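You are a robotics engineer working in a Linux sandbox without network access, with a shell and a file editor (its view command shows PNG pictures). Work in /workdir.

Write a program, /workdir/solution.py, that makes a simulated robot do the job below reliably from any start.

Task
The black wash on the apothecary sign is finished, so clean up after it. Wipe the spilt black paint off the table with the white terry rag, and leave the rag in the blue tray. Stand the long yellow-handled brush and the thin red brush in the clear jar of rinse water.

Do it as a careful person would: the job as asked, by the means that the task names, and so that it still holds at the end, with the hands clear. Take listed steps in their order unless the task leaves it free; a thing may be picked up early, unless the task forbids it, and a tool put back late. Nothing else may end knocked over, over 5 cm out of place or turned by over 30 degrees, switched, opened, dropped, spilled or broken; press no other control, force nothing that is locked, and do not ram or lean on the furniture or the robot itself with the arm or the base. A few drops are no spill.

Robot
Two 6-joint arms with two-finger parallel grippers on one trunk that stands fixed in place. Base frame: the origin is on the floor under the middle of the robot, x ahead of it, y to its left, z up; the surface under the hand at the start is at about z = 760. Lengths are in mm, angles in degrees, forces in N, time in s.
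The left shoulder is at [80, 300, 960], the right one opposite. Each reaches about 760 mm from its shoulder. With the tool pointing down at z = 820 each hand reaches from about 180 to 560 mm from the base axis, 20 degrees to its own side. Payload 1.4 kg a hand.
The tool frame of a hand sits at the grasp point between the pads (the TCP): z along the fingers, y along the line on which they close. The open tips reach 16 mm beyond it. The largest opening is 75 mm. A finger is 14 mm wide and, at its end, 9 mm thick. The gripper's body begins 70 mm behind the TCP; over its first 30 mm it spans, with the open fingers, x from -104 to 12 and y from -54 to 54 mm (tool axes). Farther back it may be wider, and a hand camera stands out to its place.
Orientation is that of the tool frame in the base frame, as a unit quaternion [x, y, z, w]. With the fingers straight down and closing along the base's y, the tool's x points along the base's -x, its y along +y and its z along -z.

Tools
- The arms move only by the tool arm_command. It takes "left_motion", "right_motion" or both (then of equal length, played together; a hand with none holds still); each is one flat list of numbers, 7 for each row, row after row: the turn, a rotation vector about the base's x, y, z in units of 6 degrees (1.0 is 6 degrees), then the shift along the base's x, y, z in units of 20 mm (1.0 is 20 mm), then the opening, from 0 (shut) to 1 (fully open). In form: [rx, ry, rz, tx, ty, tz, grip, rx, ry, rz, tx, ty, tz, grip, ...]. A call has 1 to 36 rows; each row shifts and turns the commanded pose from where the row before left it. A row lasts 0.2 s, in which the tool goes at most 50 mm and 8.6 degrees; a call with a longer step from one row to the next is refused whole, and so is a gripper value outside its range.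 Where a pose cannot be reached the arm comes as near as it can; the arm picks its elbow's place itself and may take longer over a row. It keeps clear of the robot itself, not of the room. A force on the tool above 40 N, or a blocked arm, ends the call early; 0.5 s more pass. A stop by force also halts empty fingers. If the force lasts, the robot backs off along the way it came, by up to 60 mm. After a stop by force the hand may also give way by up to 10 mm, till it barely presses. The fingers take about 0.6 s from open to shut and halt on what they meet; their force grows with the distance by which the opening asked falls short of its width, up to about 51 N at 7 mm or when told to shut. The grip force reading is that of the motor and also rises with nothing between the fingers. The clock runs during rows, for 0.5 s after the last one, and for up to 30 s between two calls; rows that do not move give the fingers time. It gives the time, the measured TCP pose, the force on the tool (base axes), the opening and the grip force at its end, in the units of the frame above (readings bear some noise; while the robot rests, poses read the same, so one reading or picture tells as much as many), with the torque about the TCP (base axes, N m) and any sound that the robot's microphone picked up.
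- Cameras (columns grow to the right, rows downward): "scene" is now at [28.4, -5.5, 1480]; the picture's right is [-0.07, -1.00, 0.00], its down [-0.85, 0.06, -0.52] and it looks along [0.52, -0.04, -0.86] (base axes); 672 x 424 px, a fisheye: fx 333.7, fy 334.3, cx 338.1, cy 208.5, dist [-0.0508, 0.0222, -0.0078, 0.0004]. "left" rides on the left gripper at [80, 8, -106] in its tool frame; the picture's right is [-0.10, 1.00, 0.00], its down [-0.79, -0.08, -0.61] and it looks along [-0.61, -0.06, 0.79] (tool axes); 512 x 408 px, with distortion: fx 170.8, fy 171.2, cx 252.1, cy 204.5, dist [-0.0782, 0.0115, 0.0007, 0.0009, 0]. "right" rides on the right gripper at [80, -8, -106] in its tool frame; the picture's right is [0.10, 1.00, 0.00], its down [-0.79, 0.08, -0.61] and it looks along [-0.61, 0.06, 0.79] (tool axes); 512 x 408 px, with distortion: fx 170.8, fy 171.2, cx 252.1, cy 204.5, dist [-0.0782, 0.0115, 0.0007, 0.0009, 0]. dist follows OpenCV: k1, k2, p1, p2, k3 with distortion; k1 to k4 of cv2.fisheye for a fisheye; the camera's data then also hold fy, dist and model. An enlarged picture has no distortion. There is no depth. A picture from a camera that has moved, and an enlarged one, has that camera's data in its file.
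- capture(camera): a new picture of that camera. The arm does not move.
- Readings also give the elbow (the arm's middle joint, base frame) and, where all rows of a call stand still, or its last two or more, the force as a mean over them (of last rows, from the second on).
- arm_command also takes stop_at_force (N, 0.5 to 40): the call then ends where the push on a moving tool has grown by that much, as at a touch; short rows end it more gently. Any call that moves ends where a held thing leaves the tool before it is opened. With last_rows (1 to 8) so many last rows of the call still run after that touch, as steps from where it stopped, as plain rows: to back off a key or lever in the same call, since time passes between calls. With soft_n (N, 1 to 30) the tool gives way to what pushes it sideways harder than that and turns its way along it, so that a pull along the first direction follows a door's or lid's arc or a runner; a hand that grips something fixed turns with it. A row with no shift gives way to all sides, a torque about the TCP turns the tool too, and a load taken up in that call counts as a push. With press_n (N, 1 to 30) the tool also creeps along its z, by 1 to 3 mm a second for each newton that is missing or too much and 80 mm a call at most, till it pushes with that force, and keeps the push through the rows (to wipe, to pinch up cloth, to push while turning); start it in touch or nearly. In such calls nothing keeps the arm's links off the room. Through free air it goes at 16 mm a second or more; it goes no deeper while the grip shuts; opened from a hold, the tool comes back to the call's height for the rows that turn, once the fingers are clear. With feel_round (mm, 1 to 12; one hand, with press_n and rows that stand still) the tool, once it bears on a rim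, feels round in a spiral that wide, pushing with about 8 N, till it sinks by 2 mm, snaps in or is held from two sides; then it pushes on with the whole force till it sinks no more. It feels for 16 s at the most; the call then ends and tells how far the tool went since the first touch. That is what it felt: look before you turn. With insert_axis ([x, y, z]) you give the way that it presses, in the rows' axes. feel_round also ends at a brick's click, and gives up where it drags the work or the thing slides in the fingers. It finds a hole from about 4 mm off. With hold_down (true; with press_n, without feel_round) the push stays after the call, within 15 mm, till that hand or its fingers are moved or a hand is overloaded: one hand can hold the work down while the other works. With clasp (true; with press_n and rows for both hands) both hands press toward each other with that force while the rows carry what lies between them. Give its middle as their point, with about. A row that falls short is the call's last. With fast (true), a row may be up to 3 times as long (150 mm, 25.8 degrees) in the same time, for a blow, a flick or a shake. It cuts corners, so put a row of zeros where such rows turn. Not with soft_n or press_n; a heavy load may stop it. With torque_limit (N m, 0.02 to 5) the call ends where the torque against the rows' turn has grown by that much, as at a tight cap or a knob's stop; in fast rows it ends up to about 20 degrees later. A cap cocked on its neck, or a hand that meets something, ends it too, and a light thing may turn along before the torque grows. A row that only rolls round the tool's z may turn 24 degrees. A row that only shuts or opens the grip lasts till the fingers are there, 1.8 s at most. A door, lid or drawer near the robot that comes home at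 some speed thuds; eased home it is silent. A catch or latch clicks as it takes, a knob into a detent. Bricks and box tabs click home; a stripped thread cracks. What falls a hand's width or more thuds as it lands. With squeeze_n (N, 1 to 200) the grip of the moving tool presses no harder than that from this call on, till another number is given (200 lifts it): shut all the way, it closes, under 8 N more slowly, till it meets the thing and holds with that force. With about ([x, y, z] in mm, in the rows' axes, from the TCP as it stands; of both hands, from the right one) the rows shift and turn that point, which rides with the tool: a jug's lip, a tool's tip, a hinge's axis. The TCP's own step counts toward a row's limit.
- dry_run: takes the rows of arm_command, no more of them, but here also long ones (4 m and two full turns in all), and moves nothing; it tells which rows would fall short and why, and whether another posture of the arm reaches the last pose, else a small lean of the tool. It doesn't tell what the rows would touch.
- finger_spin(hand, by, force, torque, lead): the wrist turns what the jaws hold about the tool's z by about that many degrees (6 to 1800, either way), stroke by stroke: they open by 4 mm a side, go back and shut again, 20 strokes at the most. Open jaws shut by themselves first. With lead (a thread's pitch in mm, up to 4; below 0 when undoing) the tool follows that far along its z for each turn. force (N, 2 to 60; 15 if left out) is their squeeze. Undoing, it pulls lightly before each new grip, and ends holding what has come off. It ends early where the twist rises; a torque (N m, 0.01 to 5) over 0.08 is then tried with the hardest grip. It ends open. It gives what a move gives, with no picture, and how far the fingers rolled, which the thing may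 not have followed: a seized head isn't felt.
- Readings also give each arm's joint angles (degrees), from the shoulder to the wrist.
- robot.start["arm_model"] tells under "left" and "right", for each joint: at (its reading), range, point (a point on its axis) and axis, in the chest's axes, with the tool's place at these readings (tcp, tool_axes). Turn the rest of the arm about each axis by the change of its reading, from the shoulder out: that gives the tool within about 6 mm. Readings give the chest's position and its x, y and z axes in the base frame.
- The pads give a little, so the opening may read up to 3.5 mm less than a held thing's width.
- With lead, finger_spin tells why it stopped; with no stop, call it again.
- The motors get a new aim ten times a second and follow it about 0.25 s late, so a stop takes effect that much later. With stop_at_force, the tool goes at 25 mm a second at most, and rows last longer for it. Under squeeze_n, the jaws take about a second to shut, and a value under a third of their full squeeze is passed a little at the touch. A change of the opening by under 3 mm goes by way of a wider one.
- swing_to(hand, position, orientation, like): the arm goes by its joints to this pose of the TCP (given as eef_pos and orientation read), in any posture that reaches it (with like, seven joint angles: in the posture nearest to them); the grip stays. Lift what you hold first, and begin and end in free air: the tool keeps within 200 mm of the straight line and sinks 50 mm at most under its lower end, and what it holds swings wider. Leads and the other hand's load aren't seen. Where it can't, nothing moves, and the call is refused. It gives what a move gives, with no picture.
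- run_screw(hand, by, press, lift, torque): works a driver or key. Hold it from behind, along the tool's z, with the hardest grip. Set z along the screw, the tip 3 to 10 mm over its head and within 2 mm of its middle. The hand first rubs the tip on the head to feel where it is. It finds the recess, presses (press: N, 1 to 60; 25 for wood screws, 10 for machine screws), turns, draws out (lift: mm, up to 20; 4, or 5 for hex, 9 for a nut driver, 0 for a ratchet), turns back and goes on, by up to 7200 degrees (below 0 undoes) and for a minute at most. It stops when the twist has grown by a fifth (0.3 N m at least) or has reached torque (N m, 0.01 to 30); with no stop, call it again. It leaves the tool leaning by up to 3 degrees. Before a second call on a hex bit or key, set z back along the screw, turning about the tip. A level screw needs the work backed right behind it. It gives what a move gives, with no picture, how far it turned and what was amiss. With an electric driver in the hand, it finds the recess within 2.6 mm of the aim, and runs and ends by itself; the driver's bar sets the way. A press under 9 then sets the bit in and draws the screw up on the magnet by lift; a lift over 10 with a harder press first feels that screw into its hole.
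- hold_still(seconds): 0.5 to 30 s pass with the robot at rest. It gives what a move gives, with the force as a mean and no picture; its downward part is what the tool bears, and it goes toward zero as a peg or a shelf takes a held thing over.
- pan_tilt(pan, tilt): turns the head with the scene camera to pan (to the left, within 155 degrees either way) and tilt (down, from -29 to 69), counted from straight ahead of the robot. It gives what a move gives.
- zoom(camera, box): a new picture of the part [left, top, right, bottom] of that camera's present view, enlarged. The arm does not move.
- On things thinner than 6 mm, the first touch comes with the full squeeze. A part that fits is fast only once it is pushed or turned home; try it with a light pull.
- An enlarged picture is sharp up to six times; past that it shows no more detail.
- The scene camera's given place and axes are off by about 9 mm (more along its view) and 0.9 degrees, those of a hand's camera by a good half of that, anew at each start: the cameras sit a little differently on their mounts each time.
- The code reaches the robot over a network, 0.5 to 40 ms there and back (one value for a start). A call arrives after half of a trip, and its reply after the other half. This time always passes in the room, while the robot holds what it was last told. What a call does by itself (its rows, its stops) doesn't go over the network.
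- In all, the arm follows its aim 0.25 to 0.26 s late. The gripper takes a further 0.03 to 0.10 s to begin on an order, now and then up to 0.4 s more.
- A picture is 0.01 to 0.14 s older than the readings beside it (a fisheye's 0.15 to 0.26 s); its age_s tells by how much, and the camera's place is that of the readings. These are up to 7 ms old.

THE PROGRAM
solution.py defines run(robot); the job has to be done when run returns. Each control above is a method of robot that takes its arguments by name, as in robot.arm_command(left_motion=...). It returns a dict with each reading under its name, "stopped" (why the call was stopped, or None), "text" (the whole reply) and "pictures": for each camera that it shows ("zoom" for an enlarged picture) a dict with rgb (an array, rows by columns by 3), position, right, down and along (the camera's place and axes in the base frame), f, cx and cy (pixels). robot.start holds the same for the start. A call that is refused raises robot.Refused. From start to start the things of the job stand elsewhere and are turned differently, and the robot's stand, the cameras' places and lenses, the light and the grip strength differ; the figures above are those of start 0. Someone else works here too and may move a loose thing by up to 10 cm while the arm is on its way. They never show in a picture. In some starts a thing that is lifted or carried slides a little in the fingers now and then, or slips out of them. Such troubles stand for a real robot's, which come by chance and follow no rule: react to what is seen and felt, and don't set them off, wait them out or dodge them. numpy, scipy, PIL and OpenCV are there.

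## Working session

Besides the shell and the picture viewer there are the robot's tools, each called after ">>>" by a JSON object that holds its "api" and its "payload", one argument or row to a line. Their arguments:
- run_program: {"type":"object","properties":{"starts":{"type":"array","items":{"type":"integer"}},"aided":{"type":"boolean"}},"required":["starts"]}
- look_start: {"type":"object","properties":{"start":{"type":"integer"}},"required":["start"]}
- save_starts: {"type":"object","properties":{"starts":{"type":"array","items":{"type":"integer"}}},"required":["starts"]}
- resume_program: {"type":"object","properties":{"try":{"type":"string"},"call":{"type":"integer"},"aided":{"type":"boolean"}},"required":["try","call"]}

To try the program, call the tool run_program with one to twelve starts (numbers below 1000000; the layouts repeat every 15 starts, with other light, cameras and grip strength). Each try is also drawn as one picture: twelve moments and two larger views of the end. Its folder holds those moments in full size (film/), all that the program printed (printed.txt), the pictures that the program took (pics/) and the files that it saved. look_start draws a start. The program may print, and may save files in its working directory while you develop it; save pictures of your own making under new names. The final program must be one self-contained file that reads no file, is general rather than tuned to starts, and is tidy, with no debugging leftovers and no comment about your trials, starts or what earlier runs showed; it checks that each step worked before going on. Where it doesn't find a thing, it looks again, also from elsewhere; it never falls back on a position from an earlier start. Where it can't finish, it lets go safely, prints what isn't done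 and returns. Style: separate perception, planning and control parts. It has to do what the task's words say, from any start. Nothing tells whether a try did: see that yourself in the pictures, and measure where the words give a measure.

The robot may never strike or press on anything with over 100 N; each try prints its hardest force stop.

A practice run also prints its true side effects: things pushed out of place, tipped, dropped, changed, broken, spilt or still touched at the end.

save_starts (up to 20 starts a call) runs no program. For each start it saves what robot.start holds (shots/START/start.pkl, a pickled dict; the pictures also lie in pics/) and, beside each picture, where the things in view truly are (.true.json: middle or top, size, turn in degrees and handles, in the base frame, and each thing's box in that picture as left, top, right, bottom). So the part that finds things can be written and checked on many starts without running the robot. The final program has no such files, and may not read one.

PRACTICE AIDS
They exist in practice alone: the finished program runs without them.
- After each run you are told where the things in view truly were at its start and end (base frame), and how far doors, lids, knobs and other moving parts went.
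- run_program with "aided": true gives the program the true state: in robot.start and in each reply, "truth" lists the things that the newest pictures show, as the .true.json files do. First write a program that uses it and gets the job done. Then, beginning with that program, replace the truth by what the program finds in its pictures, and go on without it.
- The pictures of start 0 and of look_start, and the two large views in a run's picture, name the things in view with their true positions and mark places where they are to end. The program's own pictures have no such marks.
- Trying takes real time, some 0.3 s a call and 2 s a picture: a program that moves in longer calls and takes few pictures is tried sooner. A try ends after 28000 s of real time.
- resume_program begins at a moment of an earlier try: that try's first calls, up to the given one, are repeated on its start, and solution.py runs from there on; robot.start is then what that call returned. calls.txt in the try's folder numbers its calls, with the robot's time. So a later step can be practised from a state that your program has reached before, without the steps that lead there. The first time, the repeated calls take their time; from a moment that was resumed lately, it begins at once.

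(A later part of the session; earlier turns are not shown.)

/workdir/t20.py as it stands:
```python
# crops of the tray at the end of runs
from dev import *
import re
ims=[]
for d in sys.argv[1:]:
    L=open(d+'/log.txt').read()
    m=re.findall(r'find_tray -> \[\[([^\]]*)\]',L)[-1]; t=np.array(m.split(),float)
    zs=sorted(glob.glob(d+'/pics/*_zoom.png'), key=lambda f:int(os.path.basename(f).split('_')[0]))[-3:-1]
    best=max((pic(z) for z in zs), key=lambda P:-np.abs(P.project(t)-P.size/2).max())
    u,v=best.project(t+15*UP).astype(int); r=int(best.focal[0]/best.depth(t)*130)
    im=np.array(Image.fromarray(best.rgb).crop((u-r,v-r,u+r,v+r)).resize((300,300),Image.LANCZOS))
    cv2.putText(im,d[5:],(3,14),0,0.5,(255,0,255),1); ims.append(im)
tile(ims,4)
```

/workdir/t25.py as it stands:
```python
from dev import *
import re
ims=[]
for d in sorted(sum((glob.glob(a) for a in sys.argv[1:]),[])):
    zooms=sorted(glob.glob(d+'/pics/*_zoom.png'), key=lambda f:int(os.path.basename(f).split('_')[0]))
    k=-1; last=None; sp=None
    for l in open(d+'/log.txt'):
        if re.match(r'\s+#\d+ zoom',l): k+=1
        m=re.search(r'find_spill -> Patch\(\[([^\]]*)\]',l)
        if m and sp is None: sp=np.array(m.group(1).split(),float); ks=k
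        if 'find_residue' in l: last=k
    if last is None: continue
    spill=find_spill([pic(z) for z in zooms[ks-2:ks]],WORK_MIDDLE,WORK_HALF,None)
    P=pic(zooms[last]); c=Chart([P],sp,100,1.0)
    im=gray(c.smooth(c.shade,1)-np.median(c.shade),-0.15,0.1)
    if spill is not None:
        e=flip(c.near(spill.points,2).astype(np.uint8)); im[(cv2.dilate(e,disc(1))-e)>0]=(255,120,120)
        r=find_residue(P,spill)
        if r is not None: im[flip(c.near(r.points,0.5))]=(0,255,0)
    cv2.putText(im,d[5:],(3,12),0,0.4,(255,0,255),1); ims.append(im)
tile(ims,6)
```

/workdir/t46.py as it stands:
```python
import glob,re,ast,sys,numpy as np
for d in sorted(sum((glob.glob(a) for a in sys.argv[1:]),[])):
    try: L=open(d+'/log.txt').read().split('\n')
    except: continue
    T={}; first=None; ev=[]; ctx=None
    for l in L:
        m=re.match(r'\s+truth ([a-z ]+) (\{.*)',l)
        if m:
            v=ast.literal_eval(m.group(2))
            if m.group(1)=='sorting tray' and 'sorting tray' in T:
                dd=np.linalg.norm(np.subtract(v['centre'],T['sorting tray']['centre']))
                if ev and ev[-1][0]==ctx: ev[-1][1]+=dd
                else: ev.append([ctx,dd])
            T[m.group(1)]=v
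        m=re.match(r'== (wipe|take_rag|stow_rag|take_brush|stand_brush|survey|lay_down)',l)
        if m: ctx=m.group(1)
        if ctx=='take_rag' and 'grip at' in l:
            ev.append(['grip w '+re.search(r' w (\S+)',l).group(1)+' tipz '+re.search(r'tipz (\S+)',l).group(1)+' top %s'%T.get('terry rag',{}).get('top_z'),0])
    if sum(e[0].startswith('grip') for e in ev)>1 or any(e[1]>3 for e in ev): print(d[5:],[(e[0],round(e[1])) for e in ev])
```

>>> {"api": "run_program", "payload": {
  "starts": [60,61,62,63,64,65,66,67,68,71,72,73],
  "aided": true
}}

```text
start 60: the program ran to its end; ended at 221 s after 146 calls; force stops 0; side effects: none; picture: runs/024_start60/film.png
truly, at the start (base frame, mm): terry rag middle [607.0, 130.0, 769.0]; sorting tray top [278.0, -61.0, 762.0], turned -169.0 degrees; flat paint brush middle [538.0, -296.0, 767.0], turned 63.0 degrees; water jar middle [353.0, -240.0, 825.0], turned -42.0 degrees; detail brush middle [387.0, 251.0, 763.0], turned -78.0 degrees; tube cap middle [577.0, -325.0, 784.0], turned 92.0 degrees; pearl grey paint tube middle [660.0, -323.0, 773.0], turned 92.0 degrees; tube cap middle [498.0, 442.0, 784.0], turned 93.0 degrees; lamp black paint tube middle [581.0, 446.0, 773.0], turned 93.0 degrees; tube cap middle [503.0, 545.0, 784.0], turned 87.0 degrees; apothecary sign middle [686.0, -111.0, 766.0], turned -90.0 degrees; felt sheet middle [711.0, -117.0, 761.0]; antique gold paint tube middle [586.0, 540.0, 773.0], turned 87.0 degrees; dragonfly middle [800.0, -301.0, 762.0], turned -89.0 degrees; tube cap middle [493.0, 613.0, 784.0], turned 92.0 degrees; sorting tray middle [278.0, -61.0, 772.0], turned -166.0 degrees
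truly, at the end (base frame, mm): terry rag middle [282.0, -65.0, 777.0]; sorting tray top [278.0, -61.0, 762.0], turned -169.0 degrees; flat paint brush middle [399.0, -227.0, 908.0], turned -175.0 degrees; water jar middle [354.0, -240.0, 825.0], turned -42.0 degrees; detail brush middle [374.0, -257.0, 850.0], turned 143.0 degrees; tube cap middle [493.0, 613.0, 784.0], turned 92.0 degrees; tube cap middle [503.0, 545.0, 784.0], turned 87.0 degrees; tube cap middle [498.0, 700.0, 784.0], turned 90.0 degrees; tube cap middle [498.0, 442.0, 784.0], turned 93.0 degrees
All done.
clock 221.0 calls 146

start 61: the program ran to its end; ended at 282 s after 188 calls; force stops 0; side effects: none; picture: runs/024_start61/film.png
truly, at the start (base frame, mm): terry rag middle [657.0, 130.0, 769.0]; sorting tray top [346.0, -37.0, 762.0], turned 100.0 degrees; flat paint brush middle [588.0, -296.0, 767.0], turned 63.0 degrees; water jar middle [436.0, -308.0, 825.0], turned -92.0 degrees; detail brush middle [362.0, 163.0, 763.0], turned 148.0 degrees; tube cap middle [548.0, 442.0, 784.0], turned 93.0 degrees; lamp black paint tube middle [631.0, 446.0, 773.0], turned 93.0 degrees; sorting tray middle [346.0, -37.0, 772.0], turned 103.0 degrees; tube cap middle [553.0, 545.0, 784.0], turned 87.0 degrees; tube cap middle [627.0, -325.0, 784.0], turned 92.0 degrees; antique gold paint tube middle [636.0, 540.0, 773.0], turned 87.0 degrees; tube cap middle [543.0, 613.0, 784.0], turned 92.0 degrees; copper paint tube middle [626.0, 617.0, 773.0], turned 92.0 degrees; pearl grey paint tube middle [710.0, -323.0, 773.0], turned 92.0 degrees; paint palette middle [793.0, 162.0, 766.0], turned -90.0 degrees; tube cap middle [548.0, 700.0, 784.0], turned 90.0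 degrees
truly, at the end (base frame, mm): terry rag middle [351.0, -38.0, 772.0]; sorting tray top [346.0, -37.0, 762.0], turned 100.0 degrees; flat paint brush middle [483.0, -301.0, 907.0], turned -179.0 degrees; water jar middle [436.0, -308.0, 825.0], turned -92.0 degrees; detail brush middle [463.0, -311.0, 850.0], turned -172.0 degrees
truly, parts that move: dryer dial turns from 0 (shut) to 120 (open) degrees: 0 at the start, 0 to 0 on the way, 0 at the end
All done.
clock 281.7 calls 188

start 62: the program ran to its end; ended at 307 s after 193 calls; force stops 0; side effects: none; picture: runs/024_start62/film.png
truly, at the start (base frame, mm): terry rag middle [607.0, 130.0, 769.0]; sorting tray top [290.0, -84.0, 762.0], turned 86.0 degrees; flat paint brush middle [538.0, -296.0, 767.0], turned 63.0 degrees; water jar middle [430.0, -210.0, 825.0], turned -90.0 degrees; detail brush middle [333.0, 161.0, 763.0], turned -46.0 degrees; tube cap middle [498.0, 442.0, 784.0], turned 93.0 degrees; sorting tray middle [290.0, -84.0, 772.0], turned 89.0 degrees; lamp black paint tube middle [581.0, 446.0, 773.0], turned 93.0 degrees; tube cap middle [503.0, 545.0, 784.0], turned 87.0 degrees; tube cap middle [577.0, -325.0, 784.0], turned 92.0 degrees; antique gold paint tube middle [586.0, 540.0, 773.0], turned 87.0 degrees; tube cap middle [493.0, 613.0, 784.0], turned 92.0 degrees; pearl grey paint tube middle [660.0, -323.0, 773.0], turned 92.0 degrees; copper paint tube middle [576.0, 617.0, 773.0], turned 92.0 degrees; paint palette middle [743.0, 162.0, 766.0], turned -90.0 degrees; felt scrap middle [790.0, 287.0, 772.0]
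truly, at the end (base frame, mm): terry rag middle [282.0, -79.0, 780.0]; sorting tray top [290.0, -84.0, 762.0], turned 86.0 degrees; flat paint brush middle [472.0, -193.0, 905.0], turned -158.0 degrees; water jar middle [430.0, -210.0, 825.0], turned -90.0 degrees; detail brush middle [458.0, -207.0, 851.0], turned -158.0 degrees
truly, parts that move: dryer dial turns from 0 (shut) to 120 (open) degrees: 0 at the start, 0 to 0 on the way, 0 at the end
Looking again: the jar has moved
All done.
clock 306.5 calls 193

start 63: the program ran to its end; ended at 266 s after 175 calls; force stops 0; side effects: none; picture: runs/024_start63/film.png
truly, at the start (base frame, mm): terry rag middle [408.0, 521.0, 769.0]; sorting tray top [330.0, 125.0, 762.0], turned 122.0 degrees; flat paint brush middle [661.0, 171.0, 767.0], turned 108.0 degrees; water jar middle [559.0, 41.0, 825.0], turned -38.0 degrees; detail brush middle [238.0, 433.0, 763.0], turned -126.0 degrees; sorting tray middle [330.0, 125.0, 772.0], turned 125.0 degrees; apothecary sign middle [634.0, 407.0, 766.0], turned -45.0 degrees; felt sheet middle [656.0, 420.0, 761.0]; tube cap middle [708.0, 178.0, 784.0], turned 137.0 degrees; paint palette middle [481.0, 640.0, 766.0], turned -45.0 degrees; pearl grey paint tube middle [766.0, 238.0, 773.0], turned 137.0 degrees; lattice medallion middle [654.0, 649.0, 762.0], turned -45.0 degrees
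truly, at the end (base frame, mm): terry rag middle [303.0, 131.0, 780.0]; sorting tray top [330.0, 125.0, 762.0], turned 122.0 degrees; flat paint brush middle [571.0, -3.0, 905.0], turned 105.0 degrees; water jar middle [559.0, 41.0, 825.0], turned -38.0 degrees; detail brush middle [573.0, 20.0, 849.0], turned 106.0 degrees; tube cap middle [111.0, 665.0, 784.0], turned 138.0 degrees; tube cap middle [41.0, 741.0, 784.0], turned 132.0 degrees; lamp black paint tube middle [166.0, 726.0, 773.0], turned 138.0 degrees; antique gold paint tube middle [103.0, 796.0, 773.0], turned 132.0 degrees; tube cap middle [-14.0, 782.0, 784.0], turned 137.0 degrees; copper paint tube middle [42.0, 843.0, 773.0], turned 137.0 degrees; tube cap middle [-72.0, 847.0, 784.0], turned 135.0 degrees; olive green paint tube middle [-14.0, 906.0, 773.0], turned 135.0 degrees; felt scrap middle [427.0, 761.0, 772.0]; paint palette middle [481.0, 640.0, 766.0], turned -45.0 degrees
All done.
clock 265.5 calls 175

start 64: the program ran to its end; ended at 368 s after 233 calls; force stops 0; side effects: none; picture: runs/024_start64/film.png
truly, at the start (base frame, mm): terry rag middle [607.0, 230.0, 769.0]; sorting tray top [293.0, -51.0, 762.0], turned -29.0 degrees; flat paint brush middle [538.0, -196.0, 767.0], turned 63.0 degrees; water jar middle [372.0, -231.0, 825.0], turned 63.0 degrees; detail brush middle [305.0, 203.0, 763.0], turned 88.0 degrees; tube cap middle [577.0, -225.0, 784.0], turned 92.0 degrees; pearl grey paint tube middle [660.0, -223.0, 773.0], turned 92.0 degrees; tube cap middle [498.0, 542.0, 784.0], turned 93.0 degrees; lamp black paint tube middle [581.0, 546.0, 773.0], turned 93.0 degrees; dragonfly middle [800.0, -201.0, 762.0], turned -89.0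 degrees; sorting tray middle [293.0, -51.0, 772.0], turned -26.0 degrees; apothecary sign middle [686.0, -11.0, 766.0], turned -90.0 degrees; tube cap middle [503.0, 645.0, 784.0], turned 87.0 degrees; paint palette middle [743.0, 262.0, 766.0], turned -90.0 degrees; felt sheet middle [711.0, -17.0, 761.0]; antique gold paint tube middle [586.0, 640.0, 773.0], turned 87.0 degrees
truly, at the end (base frame, mm): terry rag middle [278.0, -42.0, 779.0]; sorting tray top [293.0, -51.0, 762.0], turned -29.0 degrees; flat paint brush middle [391.0, -189.0, 906.0], turned -105.0 degrees; water jar middle [372.0, -231.0, 825.0], turned 63.0 degrees; detail brush middle [379.0, -239.0, 840.0], turned 178.0 degrees
Looking again: the fingers missed the red brush
All done.
clock 367.4 calls 233

start 65: the program ran to its end; ended at 227 s after 149 calls; force stops 0; side effects: none; picture: runs/024_start65/film.png
truly, at the start (base frame, mm): terry rag middle [657.0, 80.0, 769.0]; sorting tray top [334.0, -65.0, 762.0], turned -13.0 degrees; flat paint brush middle [588.0, -346.0, 767.0], turned 63.0 degrees; water jar middle [390.0, -244.0, 825.0], turned -4.0 degrees; detail brush middle [485.0, 285.0, 763.0], turned -154.0 degrees; tube cap middle [548.0, 392.0, 784.0], turned 93.0 degrees; sorting tray middle [334.0, -65.0, 772.0], turned -10.0 degrees; lamp black paint tube middle [631.0, 396.0, 773.0], turned 93.0 degrees; tube cap middle [553.0, 495.0, 784.0], turned 87.0 degrees; antique gold paint tube middle [636.0, 490.0, 773.0], turned 87.0 degrees; tube cap middle [543.0, 563.0, 784.0], turned 92.0 degrees; tube cap middle [627.0, -375.0, 784.0], turned 92.0 degrees; copper paint tube middle [626.0, 567.0, 773.0], turned 92.0 degrees; tube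 cap middle [548.0, 650.0, 784.0], turned 90.0 degrees; pearl grey paint tube middle [710.0, -373.0, 773.0], turned 92.0 degrees; olive green paint tube middle [631.0, 650.0, 773.0], turned 90.0 degrees
truly, at the end (base frame, mm): terry rag middle [318.0, -59.0, 779.0]; sorting tray top [334.0, -65.0, 762.0], turned -13.0 degrees; flat paint brush middle [437.0, -244.0, 907.0], turned -167.0 degrees; water jar middle [390.0, -244.0, 825.0], turned -4.0 degrees; detail brush middle [390.0, -252.0, 840.0], turned 101.0 degrees
truly, parts that move: dryer dial turns from 0 (shut) to 120 (open) degrees: 0 at the start, 0 to 0 on the way, 0 at the end
All done.
clock 226.4 calls 149

start 66: the program ran to its end; ended at 238 s after 146 calls; force stops 0; side effects: none; picture: runs/024_start66/film.png
truly, at the start (base frame, mm): terry rag middle [607.0, 130.0, 769.0]; sorting tray top [250.0, -188.0, 762.0], turned -94.0 degrees; flat paint brush middle [538.0, -296.0, 767.0], turned 63.0 degrees; water jar middle [430.0, -210.0, 825.0], turned -90.0 degrees; detail brush middle [303.0, 241.0, 763.0], turned 50.0 degrees; sorting tray middle [250.0, -188.0, 772.0], turned -91.0 degrees; tube cap middle [498.0, 442.0, 784.0], turned 93.0 degrees; lamp black paint tube middle [581.0, 446.0, 773.0], turned 93.0 degrees; tube cap middle [503.0, 545.0, 784.0], turned 87.0 degrees; tube cap middle [577.0, -325.0, 784.0], turned 92.0 degrees; antique gold paint tube middle [586.0, 540.0, 773.0], turned 87.0 degrees; tube cap middle [493.0, 613.0, 784.0], turned 92.0 degrees; pearl grey paint tube middle [660.0, -323.0, 773.0], turned 92.0 degrees; copper paint tube middle [576.0, 617.0, 773.0], turned 92.0 degrees; paint palette middle [743.0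, 162.0, 766.0], turned -90.0 degrees; felt scrap middle [790.0, 287.0, 772.0]
truly, at the end (base frame, mm): terry rag middle [261.0, -184.0, 779.0]; sorting tray top [250.0, -188.0, 762.0], turned -94.0 degrees; flat paint brush middle [477.0, -204.0, 907.0], turned -179.0 degrees; water jar middle [430.0, -210.0, 825.0], turned -90.0 degrees; detail brush middle [444.0, -231.0, 849.0], turned 125.0 degrees; tube cap middle [493.0, 613.0, 784.0], turned 92.0 degrees; tube cap middle [503.0, 545.0, 784.0], turned 87.0 degrees; tube cap middle [498.0, 700.0, 784.0], turned 90.0 degrees
All done.
clock 237.8 calls 146

start 67: the program ran to its end; ended at 263 s after 171 calls; force stops 0; side effects: none; picture: runs/024_start67/film.png
truly, at the start (base frame, mm): terry rag middle [657.0, 80.0, 769.0]; sorting tray top [326.0, -97.0, 762.0], turned 176.0 degrees; flat paint brush middle [588.0, -346.0, 767.0], turned 63.0 degrees; water jar middle [371.0, -266.0, 825.0], turned 7.0 degrees; detail brush middle [495.0, 200.0, 763.0], turned 98.0 degrees; tube cap middle [627.0, -375.0, 784.0], turned 92.0 degrees; pearl grey paint tube middle [710.0, -373.0, 773.0], turned 92.0 degrees; lamp black paint tube middle [631.0, 396.0, 773.0], turned 93.0 degrees; tube cap middle [553.0, 495.0, 784.0], turned 87.0 degrees; sorting tray middle [326.0, -97.0, 772.0], turned 179.0 degrees; apothecary sign middle [736.0, -161.0, 766.0], turned -90.0 degrees; antique gold paint tube middle [636.0, 490.0, 773.0], turned 87.0 degrees; tube cap middle [543.0, 563.0, 784.0], turned 92.0 degrees; felt sheet middle [761.0, -167.0, 761.0]; copper paint tube middle [626.0, 567.0, 773.0], turned 92.0 degrees; dragonfly middle [850.0, -351.0, 762.0], turned -89.0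 degrees
truly, at the end (base frame, mm): terry rag middle [331.0, -90.0, 779.0]; sorting tray top [326.0, -97.0, 762.0], turned 176.0 degrees; flat paint brush middle [417.0, -253.0, 907.0], turned -162.0 degrees; water jar middle [373.0, -266.0, 825.0], turned 7.0 degrees; detail brush middle [373.0, -294.0, 850.0], turned 64.0 degrees
Looking again: the yellow brush slipped out of the right hand
All done.
clock 263.1 calls 171

start 68: the program ran to its end; ended at 232 s after 153 calls; force stops 0; side effects: none; picture: runs/024_start68/film.png
truly, at the start (base frame, mm): terry rag middle [657.0, 80.0, 769.0]; sorting tray top [334.0, -43.0, 762.0], turned -8.0 degrees; flat paint brush middle [588.0, -346.0, 767.0], turned 63.0 degrees; water jar middle [480.0, -260.0, 825.0], turned -90.0 degrees; detail brush middle [479.0, 218.0, 763.0], turned 138.0 degrees; tube cap middle [548.0, 392.0, 784.0], turned 93.0 degrees; tube cap middle [627.0, -375.0, 784.0], turned 92.0 degrees; lamp black paint tube middle [631.0, 396.0, 773.0], turned 93.0 degrees; tube cap middle [553.0, 495.0, 784.0], turned 87.0 degrees; sorting tray middle [334.0, -43.0, 772.0], turned -5.0 degrees; tube cap middle [543.0, 563.0, 784.0], turned 92.0 degrees; antique gold paint tube middle [636.0, 490.0, 773.0], turned 87.0 degrees; pearl grey paint tube middle [710.0, -373.0, 773.0], turned 92.0 degrees; copper paint tube middle [626.0, 567.0, 773.0], turned 92.0 degrees; apothecary sign middle [736.0, -161.0, 766.0], turned -90.0 degrees; tube cap middle [548.0, 650.0, 784.0], turned 90.0 degrees
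truly, at the end (base frame, mm): terry rag middle [338.0, -35.0, 780.0]; sorting tray top [334.0, -43.0, 762.0], turned -8.0 degrees; flat paint brush middle [519.0, -234.0, 907.0], turned -153.0 degrees; water jar middle [480.0, -259.0, 825.0], turned -90.0 degrees; detail brush middle [483.0, -268.0, 840.0], turned 88.0 degrees
All done.
clock 231.4 calls 153

start 71: the program ran to its end; ended at 225 s after 149 calls; force stops 0; side effects: none; picture: runs/024_start71/film.png
truly, at the start (base frame, mm): terry rag middle [657.0, 130.0, 769.0]; sorting tray top [332.0, -135.0, 762.0], turned 85.0 degrees; flat paint brush middle [588.0, -296.0, 767.0], turned 63.0 degrees; water jar middle [480.0, -210.0, 825.0], turned -90.0 degrees; detail brush middle [464.0, 224.0, 763.0], turned -97.0 degrees; sorting tray middle [332.0, -135.0, 772.0], turned 88.0 degrees; tube cap middle [627.0, -325.0, 784.0], turned 92.0 degrees; lamp black paint tube middle [631.0, 446.0, 773.0], turned 93.0 degrees; tube cap middle [553.0, 545.0, 784.0], turned 87.0 degrees; pearl grey paint tube middle [710.0, -323.0, 773.0], turned 92.0 degrees; antique gold paint tube middle [636.0, 540.0, 773.0], turned 87.0 degrees; tube cap middle [543.0, 613.0, 784.0], turned 92.0 degrees; apothecary sign middle [736.0, -111.0, 766.0], turned -90.0 degrees; copper paint tube middle [626.0, 617.0, 773.0], turned 92.0 degrees; felt sheet middle [761.0, -117.0, 761.0]; paint palette middle [793.0, 162.0, 766.0], turned -90.0 degrees
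truly, at the end (base frame, mm): terry rag middle [310.0, -143.0, 780.0]; sorting tray top [332.0, -135.0, 762.0], turned 85.0 degrees; flat paint brush middle [527.0, -202.0, 908.0], turned 178.0 degrees; water jar middle [480.0, -210.0, 825.0], turned -90.0 degrees; detail brush middle [490.0, -215.0, 841.0], turned 139.0 degrees
truly, parts that move: dryer dial turns from 0 (shut) to 120 (open) degrees: 0 at the start, 0 to 0 on the way, 0 at the end
All done.
clock 224.2 calls 149

start 72: the program ran to its end; ended at 268 s after 178 calls; force stops 0; side effects: none; picture: runs/024_start72/film.png
truly, at the start (base frame, mm): terry rag middle [657.0, 80.0, 769.0]; sorting tray top [340.0, -160.0, 762.0], turned -93.0 degrees; flat paint brush middle [588.0, -346.0, 767.0], turned 63.0 degrees; water jar middle [480.0, -260.0, 825.0], turned -90.0 degrees; detail brush middle [470.0, 277.0, 763.0], turned 17.0 degrees; sorting tray middle [340.0, -160.0, 772.0], turned -90.0 degrees; tube cap middle [627.0, -375.0, 784.0], turned 92.0 degrees; lamp black paint tube middle [631.0, 396.0, 773.0], turned 93.0 degrees; tube cap middle [553.0, 495.0, 784.0], turned 87.0 degrees; antique gold paint tube middle [636.0, 490.0, 773.0], turned 87.0 degrees; tube cap middle [543.0, 563.0, 784.0], turned 92.0 degrees; pearl grey paint tube middle [710.0, -373.0, 773.0], turned 92.0 degrees; copper paint tube middle [626.0, 567.0, 773.0], turned 92.0 degrees; apothecary sign middle [736.0, -161.0, 766.0], turned -90.0 degrees; tube cap middle [548.0, 650.0, 784.0], turned 90.0 degrees; felt sheet middle [761.0, -167.0, 761.0]
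truly, at the end (base frame, mm): terry rag middle [351.0, -136.0, 779.0]; sorting tray top [340.0, -160.0, 762.0], turned -93.0 degrees; flat paint brush middle [525.0, -245.0, 908.0], turned -166.0 degrees; water jar middle [480.0, -260.0, 825.0], turned -90.0 degrees; detail brush middle [506.0, -257.0, 850.0], turned -167.0 degrees
truly, parts that move: dryer dial turns from 0 (shut) to 120 (open) degrees: 0 at the start, 0 to 0 on the way, 0 at the end
All done.
clock 267.9 calls 178

start 73: the program ran to its end; ended at 270 s after 177 calls; force stops 0; side effects: none; picture: runs/024_start73/film.png
truly, at the start (base frame, mm): terry rag middle [657.0, 30.0, 769.0]; sorting tray top [323.0, -186.0, 762.0], turned 87.0 degrees; flat paint brush middle [588.0, -396.0, 767.0], turned 63.0 degrees; water jar middle [480.0, -310.0, 825.0], turned -90.0 degrees; detail brush middle [426.0, 15.0, 763.0], turned -157.0 degrees; sorting tray middle [323.0, -186.0, 772.0], turned 90.0 degrees; tube cap middle [548.0, 342.0, 784.0], turned 93.0 degrees; tube cap middle [553.0, 445.0, 784.0], turned 87.0 degrees; lamp black paint tube middle [631.0, 346.0, 773.0], turned 93.0 degrees; tube cap middle [627.0, -425.0, 784.0], turned 92.0 degrees; tube cap middle [543.0, 513.0, 784.0], turned 92.0 degrees; antique gold paint tube middle [636.0, 440.0, 773.0], turned 87.0 degrees; copper paint tube middle [626.0, 517.0, 773.0], turned 92.0 degrees; pearl grey paint tube middle [710.0, -423.0, 773.0], turned 92.0 degrees; tube cap middle [548.0, 600.0, 784.0], turned 90.0 degrees; apothecary sign middle [736.0, -211.0, 766.0], turned -90.0 degrees
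truly, at the end (base frame, mm): terry rag middle [310.0, -174.0, 780.0]; sorting tray top [323.0, -186.0, 762.0], turned 86.0 degrees; flat paint brush middle [526.0, -301.0, 905.0], turned -174.0 degrees; water jar middle [480.0, -310.0, 825.0], turned -90.0 degrees; detail brush middle [509.0, -313.0, 851.0], turned -162.0 degrees
truly, parts that move: dryer dial turns from 0 (shut) to 120 (open) degrees: 0 at the start, 0 to 0 on the way, 0 at the end
All done.
clock 269.6 calls 177
```

```bash
cd /workdir && python t35.py 'runs/024_*'; python t46.py 'runs/024*'; for d in runs/024_*; do echo -n "${d:9} wipes $(grep -c '== wipe' $d/log.txt) lays $(grep -c '== lay_down' $d/log.txt); "; done; python t25.py 'runs/024_*'; cp view/a.png view/s.png; python t20.py runs/024_*; python - <<'EOF'
from PIL import Image
a=Image.open('/workdir/view/s.png'); b=Image.open('/workdir/view/a.png').resize((1000,750))
m=Image.new('RGB',(a.width,a.height+b.height)); m.paste(a,(0,0)); m.paste(b,(0,a.height)); m.save('/workdir/view/a.png')
EOF
```

```text
024_start60  y r cost  0.43 z 990 gaps brush  99(# 0) jar  88(#17) zaxis [ 73.  58. -36.] xz -93 lag [0. 0. 1.] jarerr [7. 6.] c-jar [  6.   2. 185.] | tilt 0 moved 1 y 0 
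024_start60  r l cost  1.14 z 945 gaps brush  23(# 4) jar  45(# 0) zaxis [-12. -97. -22.] xz -97 lag [-1. -6.  6.] jarerr [-6. -2.] c-jar [  9. -10. 129.] | tilt 0 moved 0 y 8 
024_start61  y r cost  0.43 z 982 gaps brush  99(# 0) jar  80(# 1) zaxis [ 74.  58. -34.] xz -94 lag [0. 1. 7.] jarerr [14. 12.] c-jar [ 20.  -6. 168.] | tilt 0 moved 0 y 0 
024_start61  r l cost  1.64 z 930 gaps brush  22(# 0) jar  25(# 4) zaxis [ 13. -97.  19.] xz -97 lag [ 2.  4. 10.] jarerr [ 4. -7.] c-jar [14. -3. 97.] | tilt 0 moved 0 y 17 
024_start62  y r cost  0.39 z 964 gaps brush  99(# 0) jar  62(# 1) zaxis [ 62.  73. -27.] xz -95 lag [ 2. -2.  3.] jarerr [7. 0.] c-jar [ 26.  -4. 169.] | tilt 0 moved 0 y 0 
024_start62  r r cost  1.10 z 920 gaps brush  27(# 1) jar  19(# 1) zaxis [ 63.  74. -25.] xz -96 lag [2. 1. 2.] jarerr [ 5. -8.] c-jar [ 14.  -5. 100.] | tilt 0 moved 0 y 0 
024_start63  y l cost  0.37 z 927 gaps brush  99(# 0) jar  28(# 0) zaxis [ 30. -95.  -8.] xz -99 lag [ 2. -0.  8.] jarerr [ 16. -22.] c-jar [ 24. -11. 168.] | tilt 0 moved 0 y 0 
024_start63  r l cost  1.91 z 918 gaps brush  46(# 8) jar  18(# 0) zaxis [ 29. -95. -13.] xz -99 lag [ 2. -2.  5.] jarerr [ 16. -22.] c-jar [ 14.  -5. 108.] | tilt 0 moved 0 y 1 
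024_start64  y r cost  2.32 z 978 gaps brush  99(# 0) jar  28(#15) zaxis [ 28.  86. -42.] xz  91 lag [0. 2. 1.] jarerr [0. 9.] c-jar [  7.  29. 183.] | tilt 0 moved 0 y 0 
024_start64  r r cost  1.93 z 922 gaps brush  26(# 0) jar  20(# 1) zaxis [ 60.  74. -31.] xz -93 lag [2. 2. 2.] jarerr [ 1. -6.] c-jar [  8.   1. 114.] | tilt 0 moved 0 y 11 
024_start65  y r cost  0.49 z 971 gaps brush  99(# 0) jar  59(#17) zaxis [ 77.  59. -24.] xz -96 lag [-0.  2.  1.] jarerr [ 3. -4.] c-jar [ 21.  -6. 173.] | tilt 0 moved 0 y 0 
024_start65  r l cost  1.79 z 931 gaps brush  17(# 2) jar  31(# 4) zaxis [-30. -95.   6.] xz -99 lag [-2. -0.  8.] jarerr [ 0. -8.] c-jar [  8. -12. 110.] | tilt 0 moved 0 y 10 
024_start66  y r cost  0.46 z 999 gaps brush  99(# 0) jar  86(#17) zaxis [ 62.  73. -30.] xz -95 lag [0. 0. 3.] jarerr [11.  7.] c-jar [ 17.   3. 178.] | tilt 0 moved 0 y 0 
024_start66  r l cost  1.20 z 930 gaps brush  17(# 2) jar  27(#11) zaxis [ -9. -99.  11.] xz -99 lag [-2. -1.  4.] jarerr [-3. -5.] c-jar [  6.  -7. 105.] | tilt 0 moved 0 y 0 
024_start67  y r cost  0.32 z 965 gaps brush  99(# 0) jar  61(#17) zaxis [ 75.  58. -30.] xz -95 lag [-2. -1.  4.] jarerr [-1.  0.] c-jar [106.  62. 147.] | tilt 0 moved 0 y 0 
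024_start67  y r cost  0.48 z 948 gaps brush  99(# 0) jar  47(# 1) zaxis [ 61.  73. -31.] xz -95 lag [-6.  3.  2.] jarerr [-1.  0.] c-jar [ 22.  -1. 203.] | tilt 0 moved 0 y 0 
024_start67  r l cost  1.65 z 929 gaps brush  13(# 4) jar  31(# 0) zaxis [-11. -99.  -4.] xz -99 lag [-0. -1.  8.] jarerr [ 0. -4.] c-jar [ 15. -10.  94.] | tilt 2 moved 3 y 7 <<<
024_start68  y r cost  0.39 z 957 gaps brush  99(# 0) jar  55(# 1) zaxis [ 61.  72. -33.] xz -94 lag [-0. -1.  4.] jarerr [-1.  4.] c-jar [ 12.   5. 176.] | tilt 0 moved 0 y 0 
024_start68  r l cost  2.53 z 920 gaps brush  12(# 4) jar  20(#11) zaxis [ 10. -99.   5.] xz -100 lag [0. 1. 5.] jarerr [3. 8.] c-jar [  0.   2. 108.] | tilt 0 moved 1 y 15 
024_start71  y r cost  0.48 z 995 gaps brush  99(# 0) jar  74(#17) zaxis [ 62.  73. -29.] xz -95 lag [ 1. -0.  3.] jarerr [ 12. -12.] c-jar [ 21.   1. 177.] | tilt 0 moved 0 y 0 
024_start71  r l cost  1.36 z 925 gaps brush  17(# 0) jar  26(# 0) zaxis [ 10. -99.  -7.] xz -99 lag [0. 1. 6.] jarerr [ 1. -1.] c-jar [  5.  -2. 105.] | tilt 0 moved 0 y 5 
024_start72  y r cost  0.42 z 967 gaps brush  99(# 0) jar  66(# 1) zaxis [ 62.  73. -27.] xz -96 lag [2. 1. 5.] jarerr [-2.  9.] c-jar [ 28.  -1. 168.] | tilt 0 moved 0 y 0 
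024_start72  r r cost  1.02 z 925 gaps brush  27(# 1) jar  23(# 1) zaxis [ 59.  71. -38.] xz -92 lag [2. 0. 4.] jarerr [ 6. -5.] c-jar [13. -3. 98.] | tilt 0 moved 0 y 4 
024_start73  y r cost  0.53 z 961 gaps brush  99(# 0) jar  60(# 1) zaxis [ 77.  59. -23.] xz -97 lag [1. 2. 9.] jarerr [ 23. -13.] c-jar [ 32. -10. 168.] | tilt 0 moved 0 y 0 
024_start73  r r cost  1.03 z 923 gaps brush  25(# 1) jar  23(# 0) zaxis [ 64.  71. -29.] xz -96 lag [3. 1. 6.] jarerr [  6. -13.] c-jar [17. -2. 93.] | tilt 0 moved 0 y 14 
start60 wipes 1 lays 0; start61 wipes 2 lays 0; start62 wipes 1 lays 1; start63 wipes 1 lays 1; start64 wipes 1 lays 2; start65 wipes 1 lays 0; start66 wipes 1 lays 0; start67 wipes 1 lays 0; start68 wipes 1 lays 0; start71 wipes 1 lays 0; start72 wipes 1 lays 1; start73 wipes 1 lays 1; 
```

View /workdir/view/a.png

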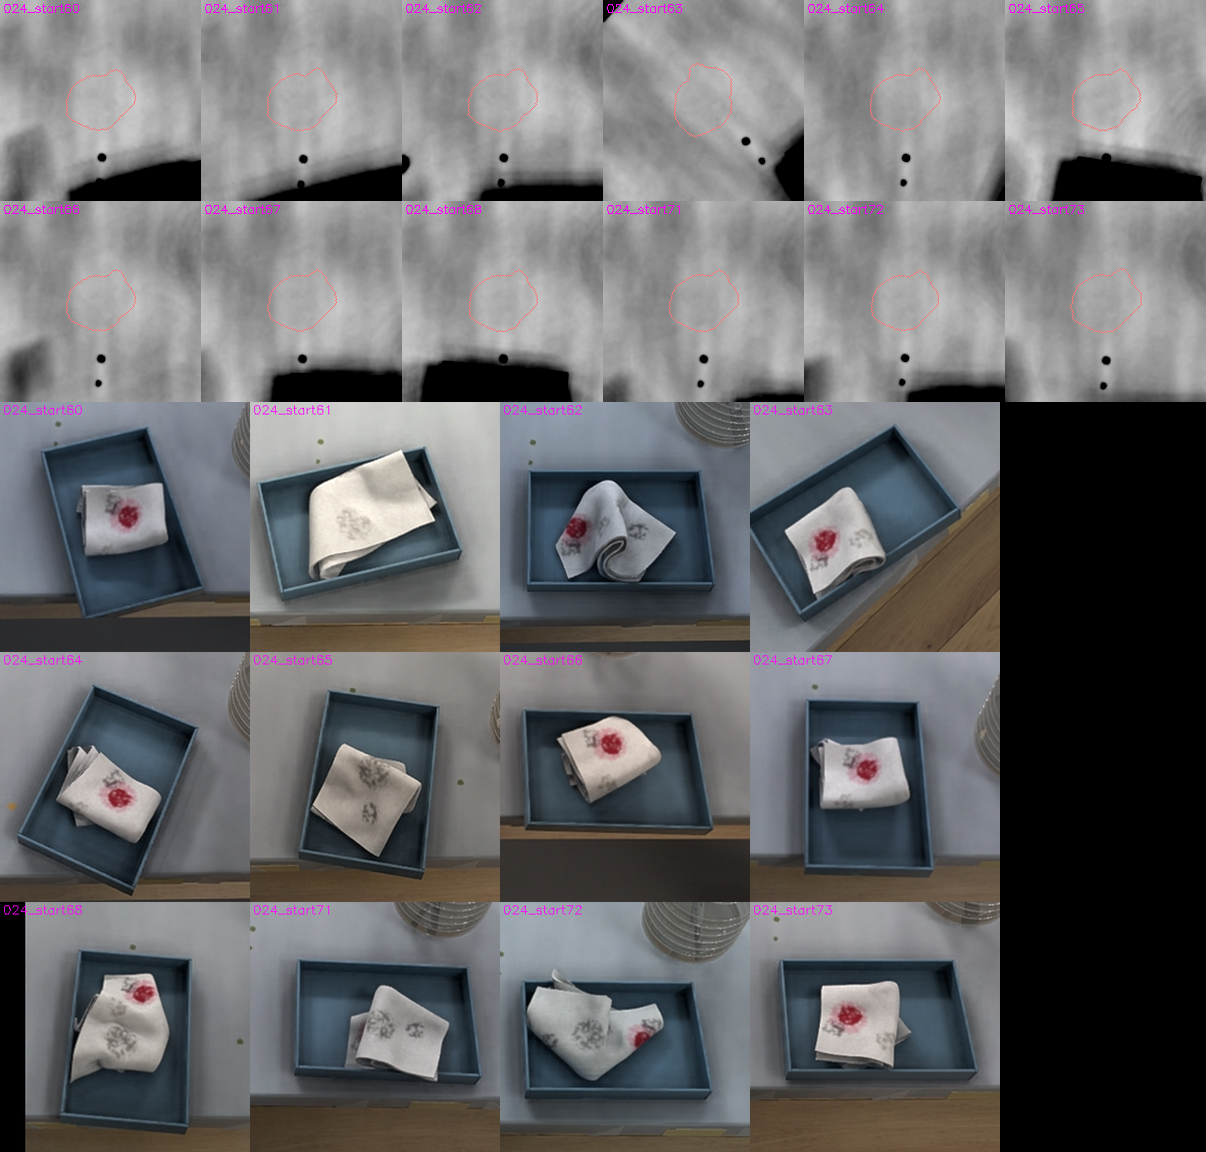

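```bash
cd /workdir && cat build.sh && ./build.sh final && wc -l solution.py && awk 'length>120{print FILENAME": "FNR": "length}' parts/*.py; python3 -m pyflakes solution.py 2>&1 | head; grep -n "open(\|import \|pickle\|truth" solution.py
```

```text
#!/bin/bash
cd /workdir
if [ "$1" = final ]; then cat parts/p*.py > solution.py; else cat parts/p*.py $1 dbg/log.py > solution.py; fi
python -c "import ast;ast.parse(open('solution.py').read())" && wc -l solution.py
1747 solution.py
1747 solution.py
parts/p2b_finders.py: 270: 121
parts/p3_planning.py: 58: 121
parts/p4_control.py: 110: 121
parts/p5_job.py: 81: 121
python3.13: No module named pyflakes
7:from collections import Counter, namedtuple
8:from contextlib import suppress
9:from dataclasses import dataclass
10:from functools import partial
11:from itertools import product
13:import cv2
14:import numpy as np
15:from scipy import ndimage
16:from scipy.optimize import least_squares
17:from scipy.spatial.transform import Rotation
```

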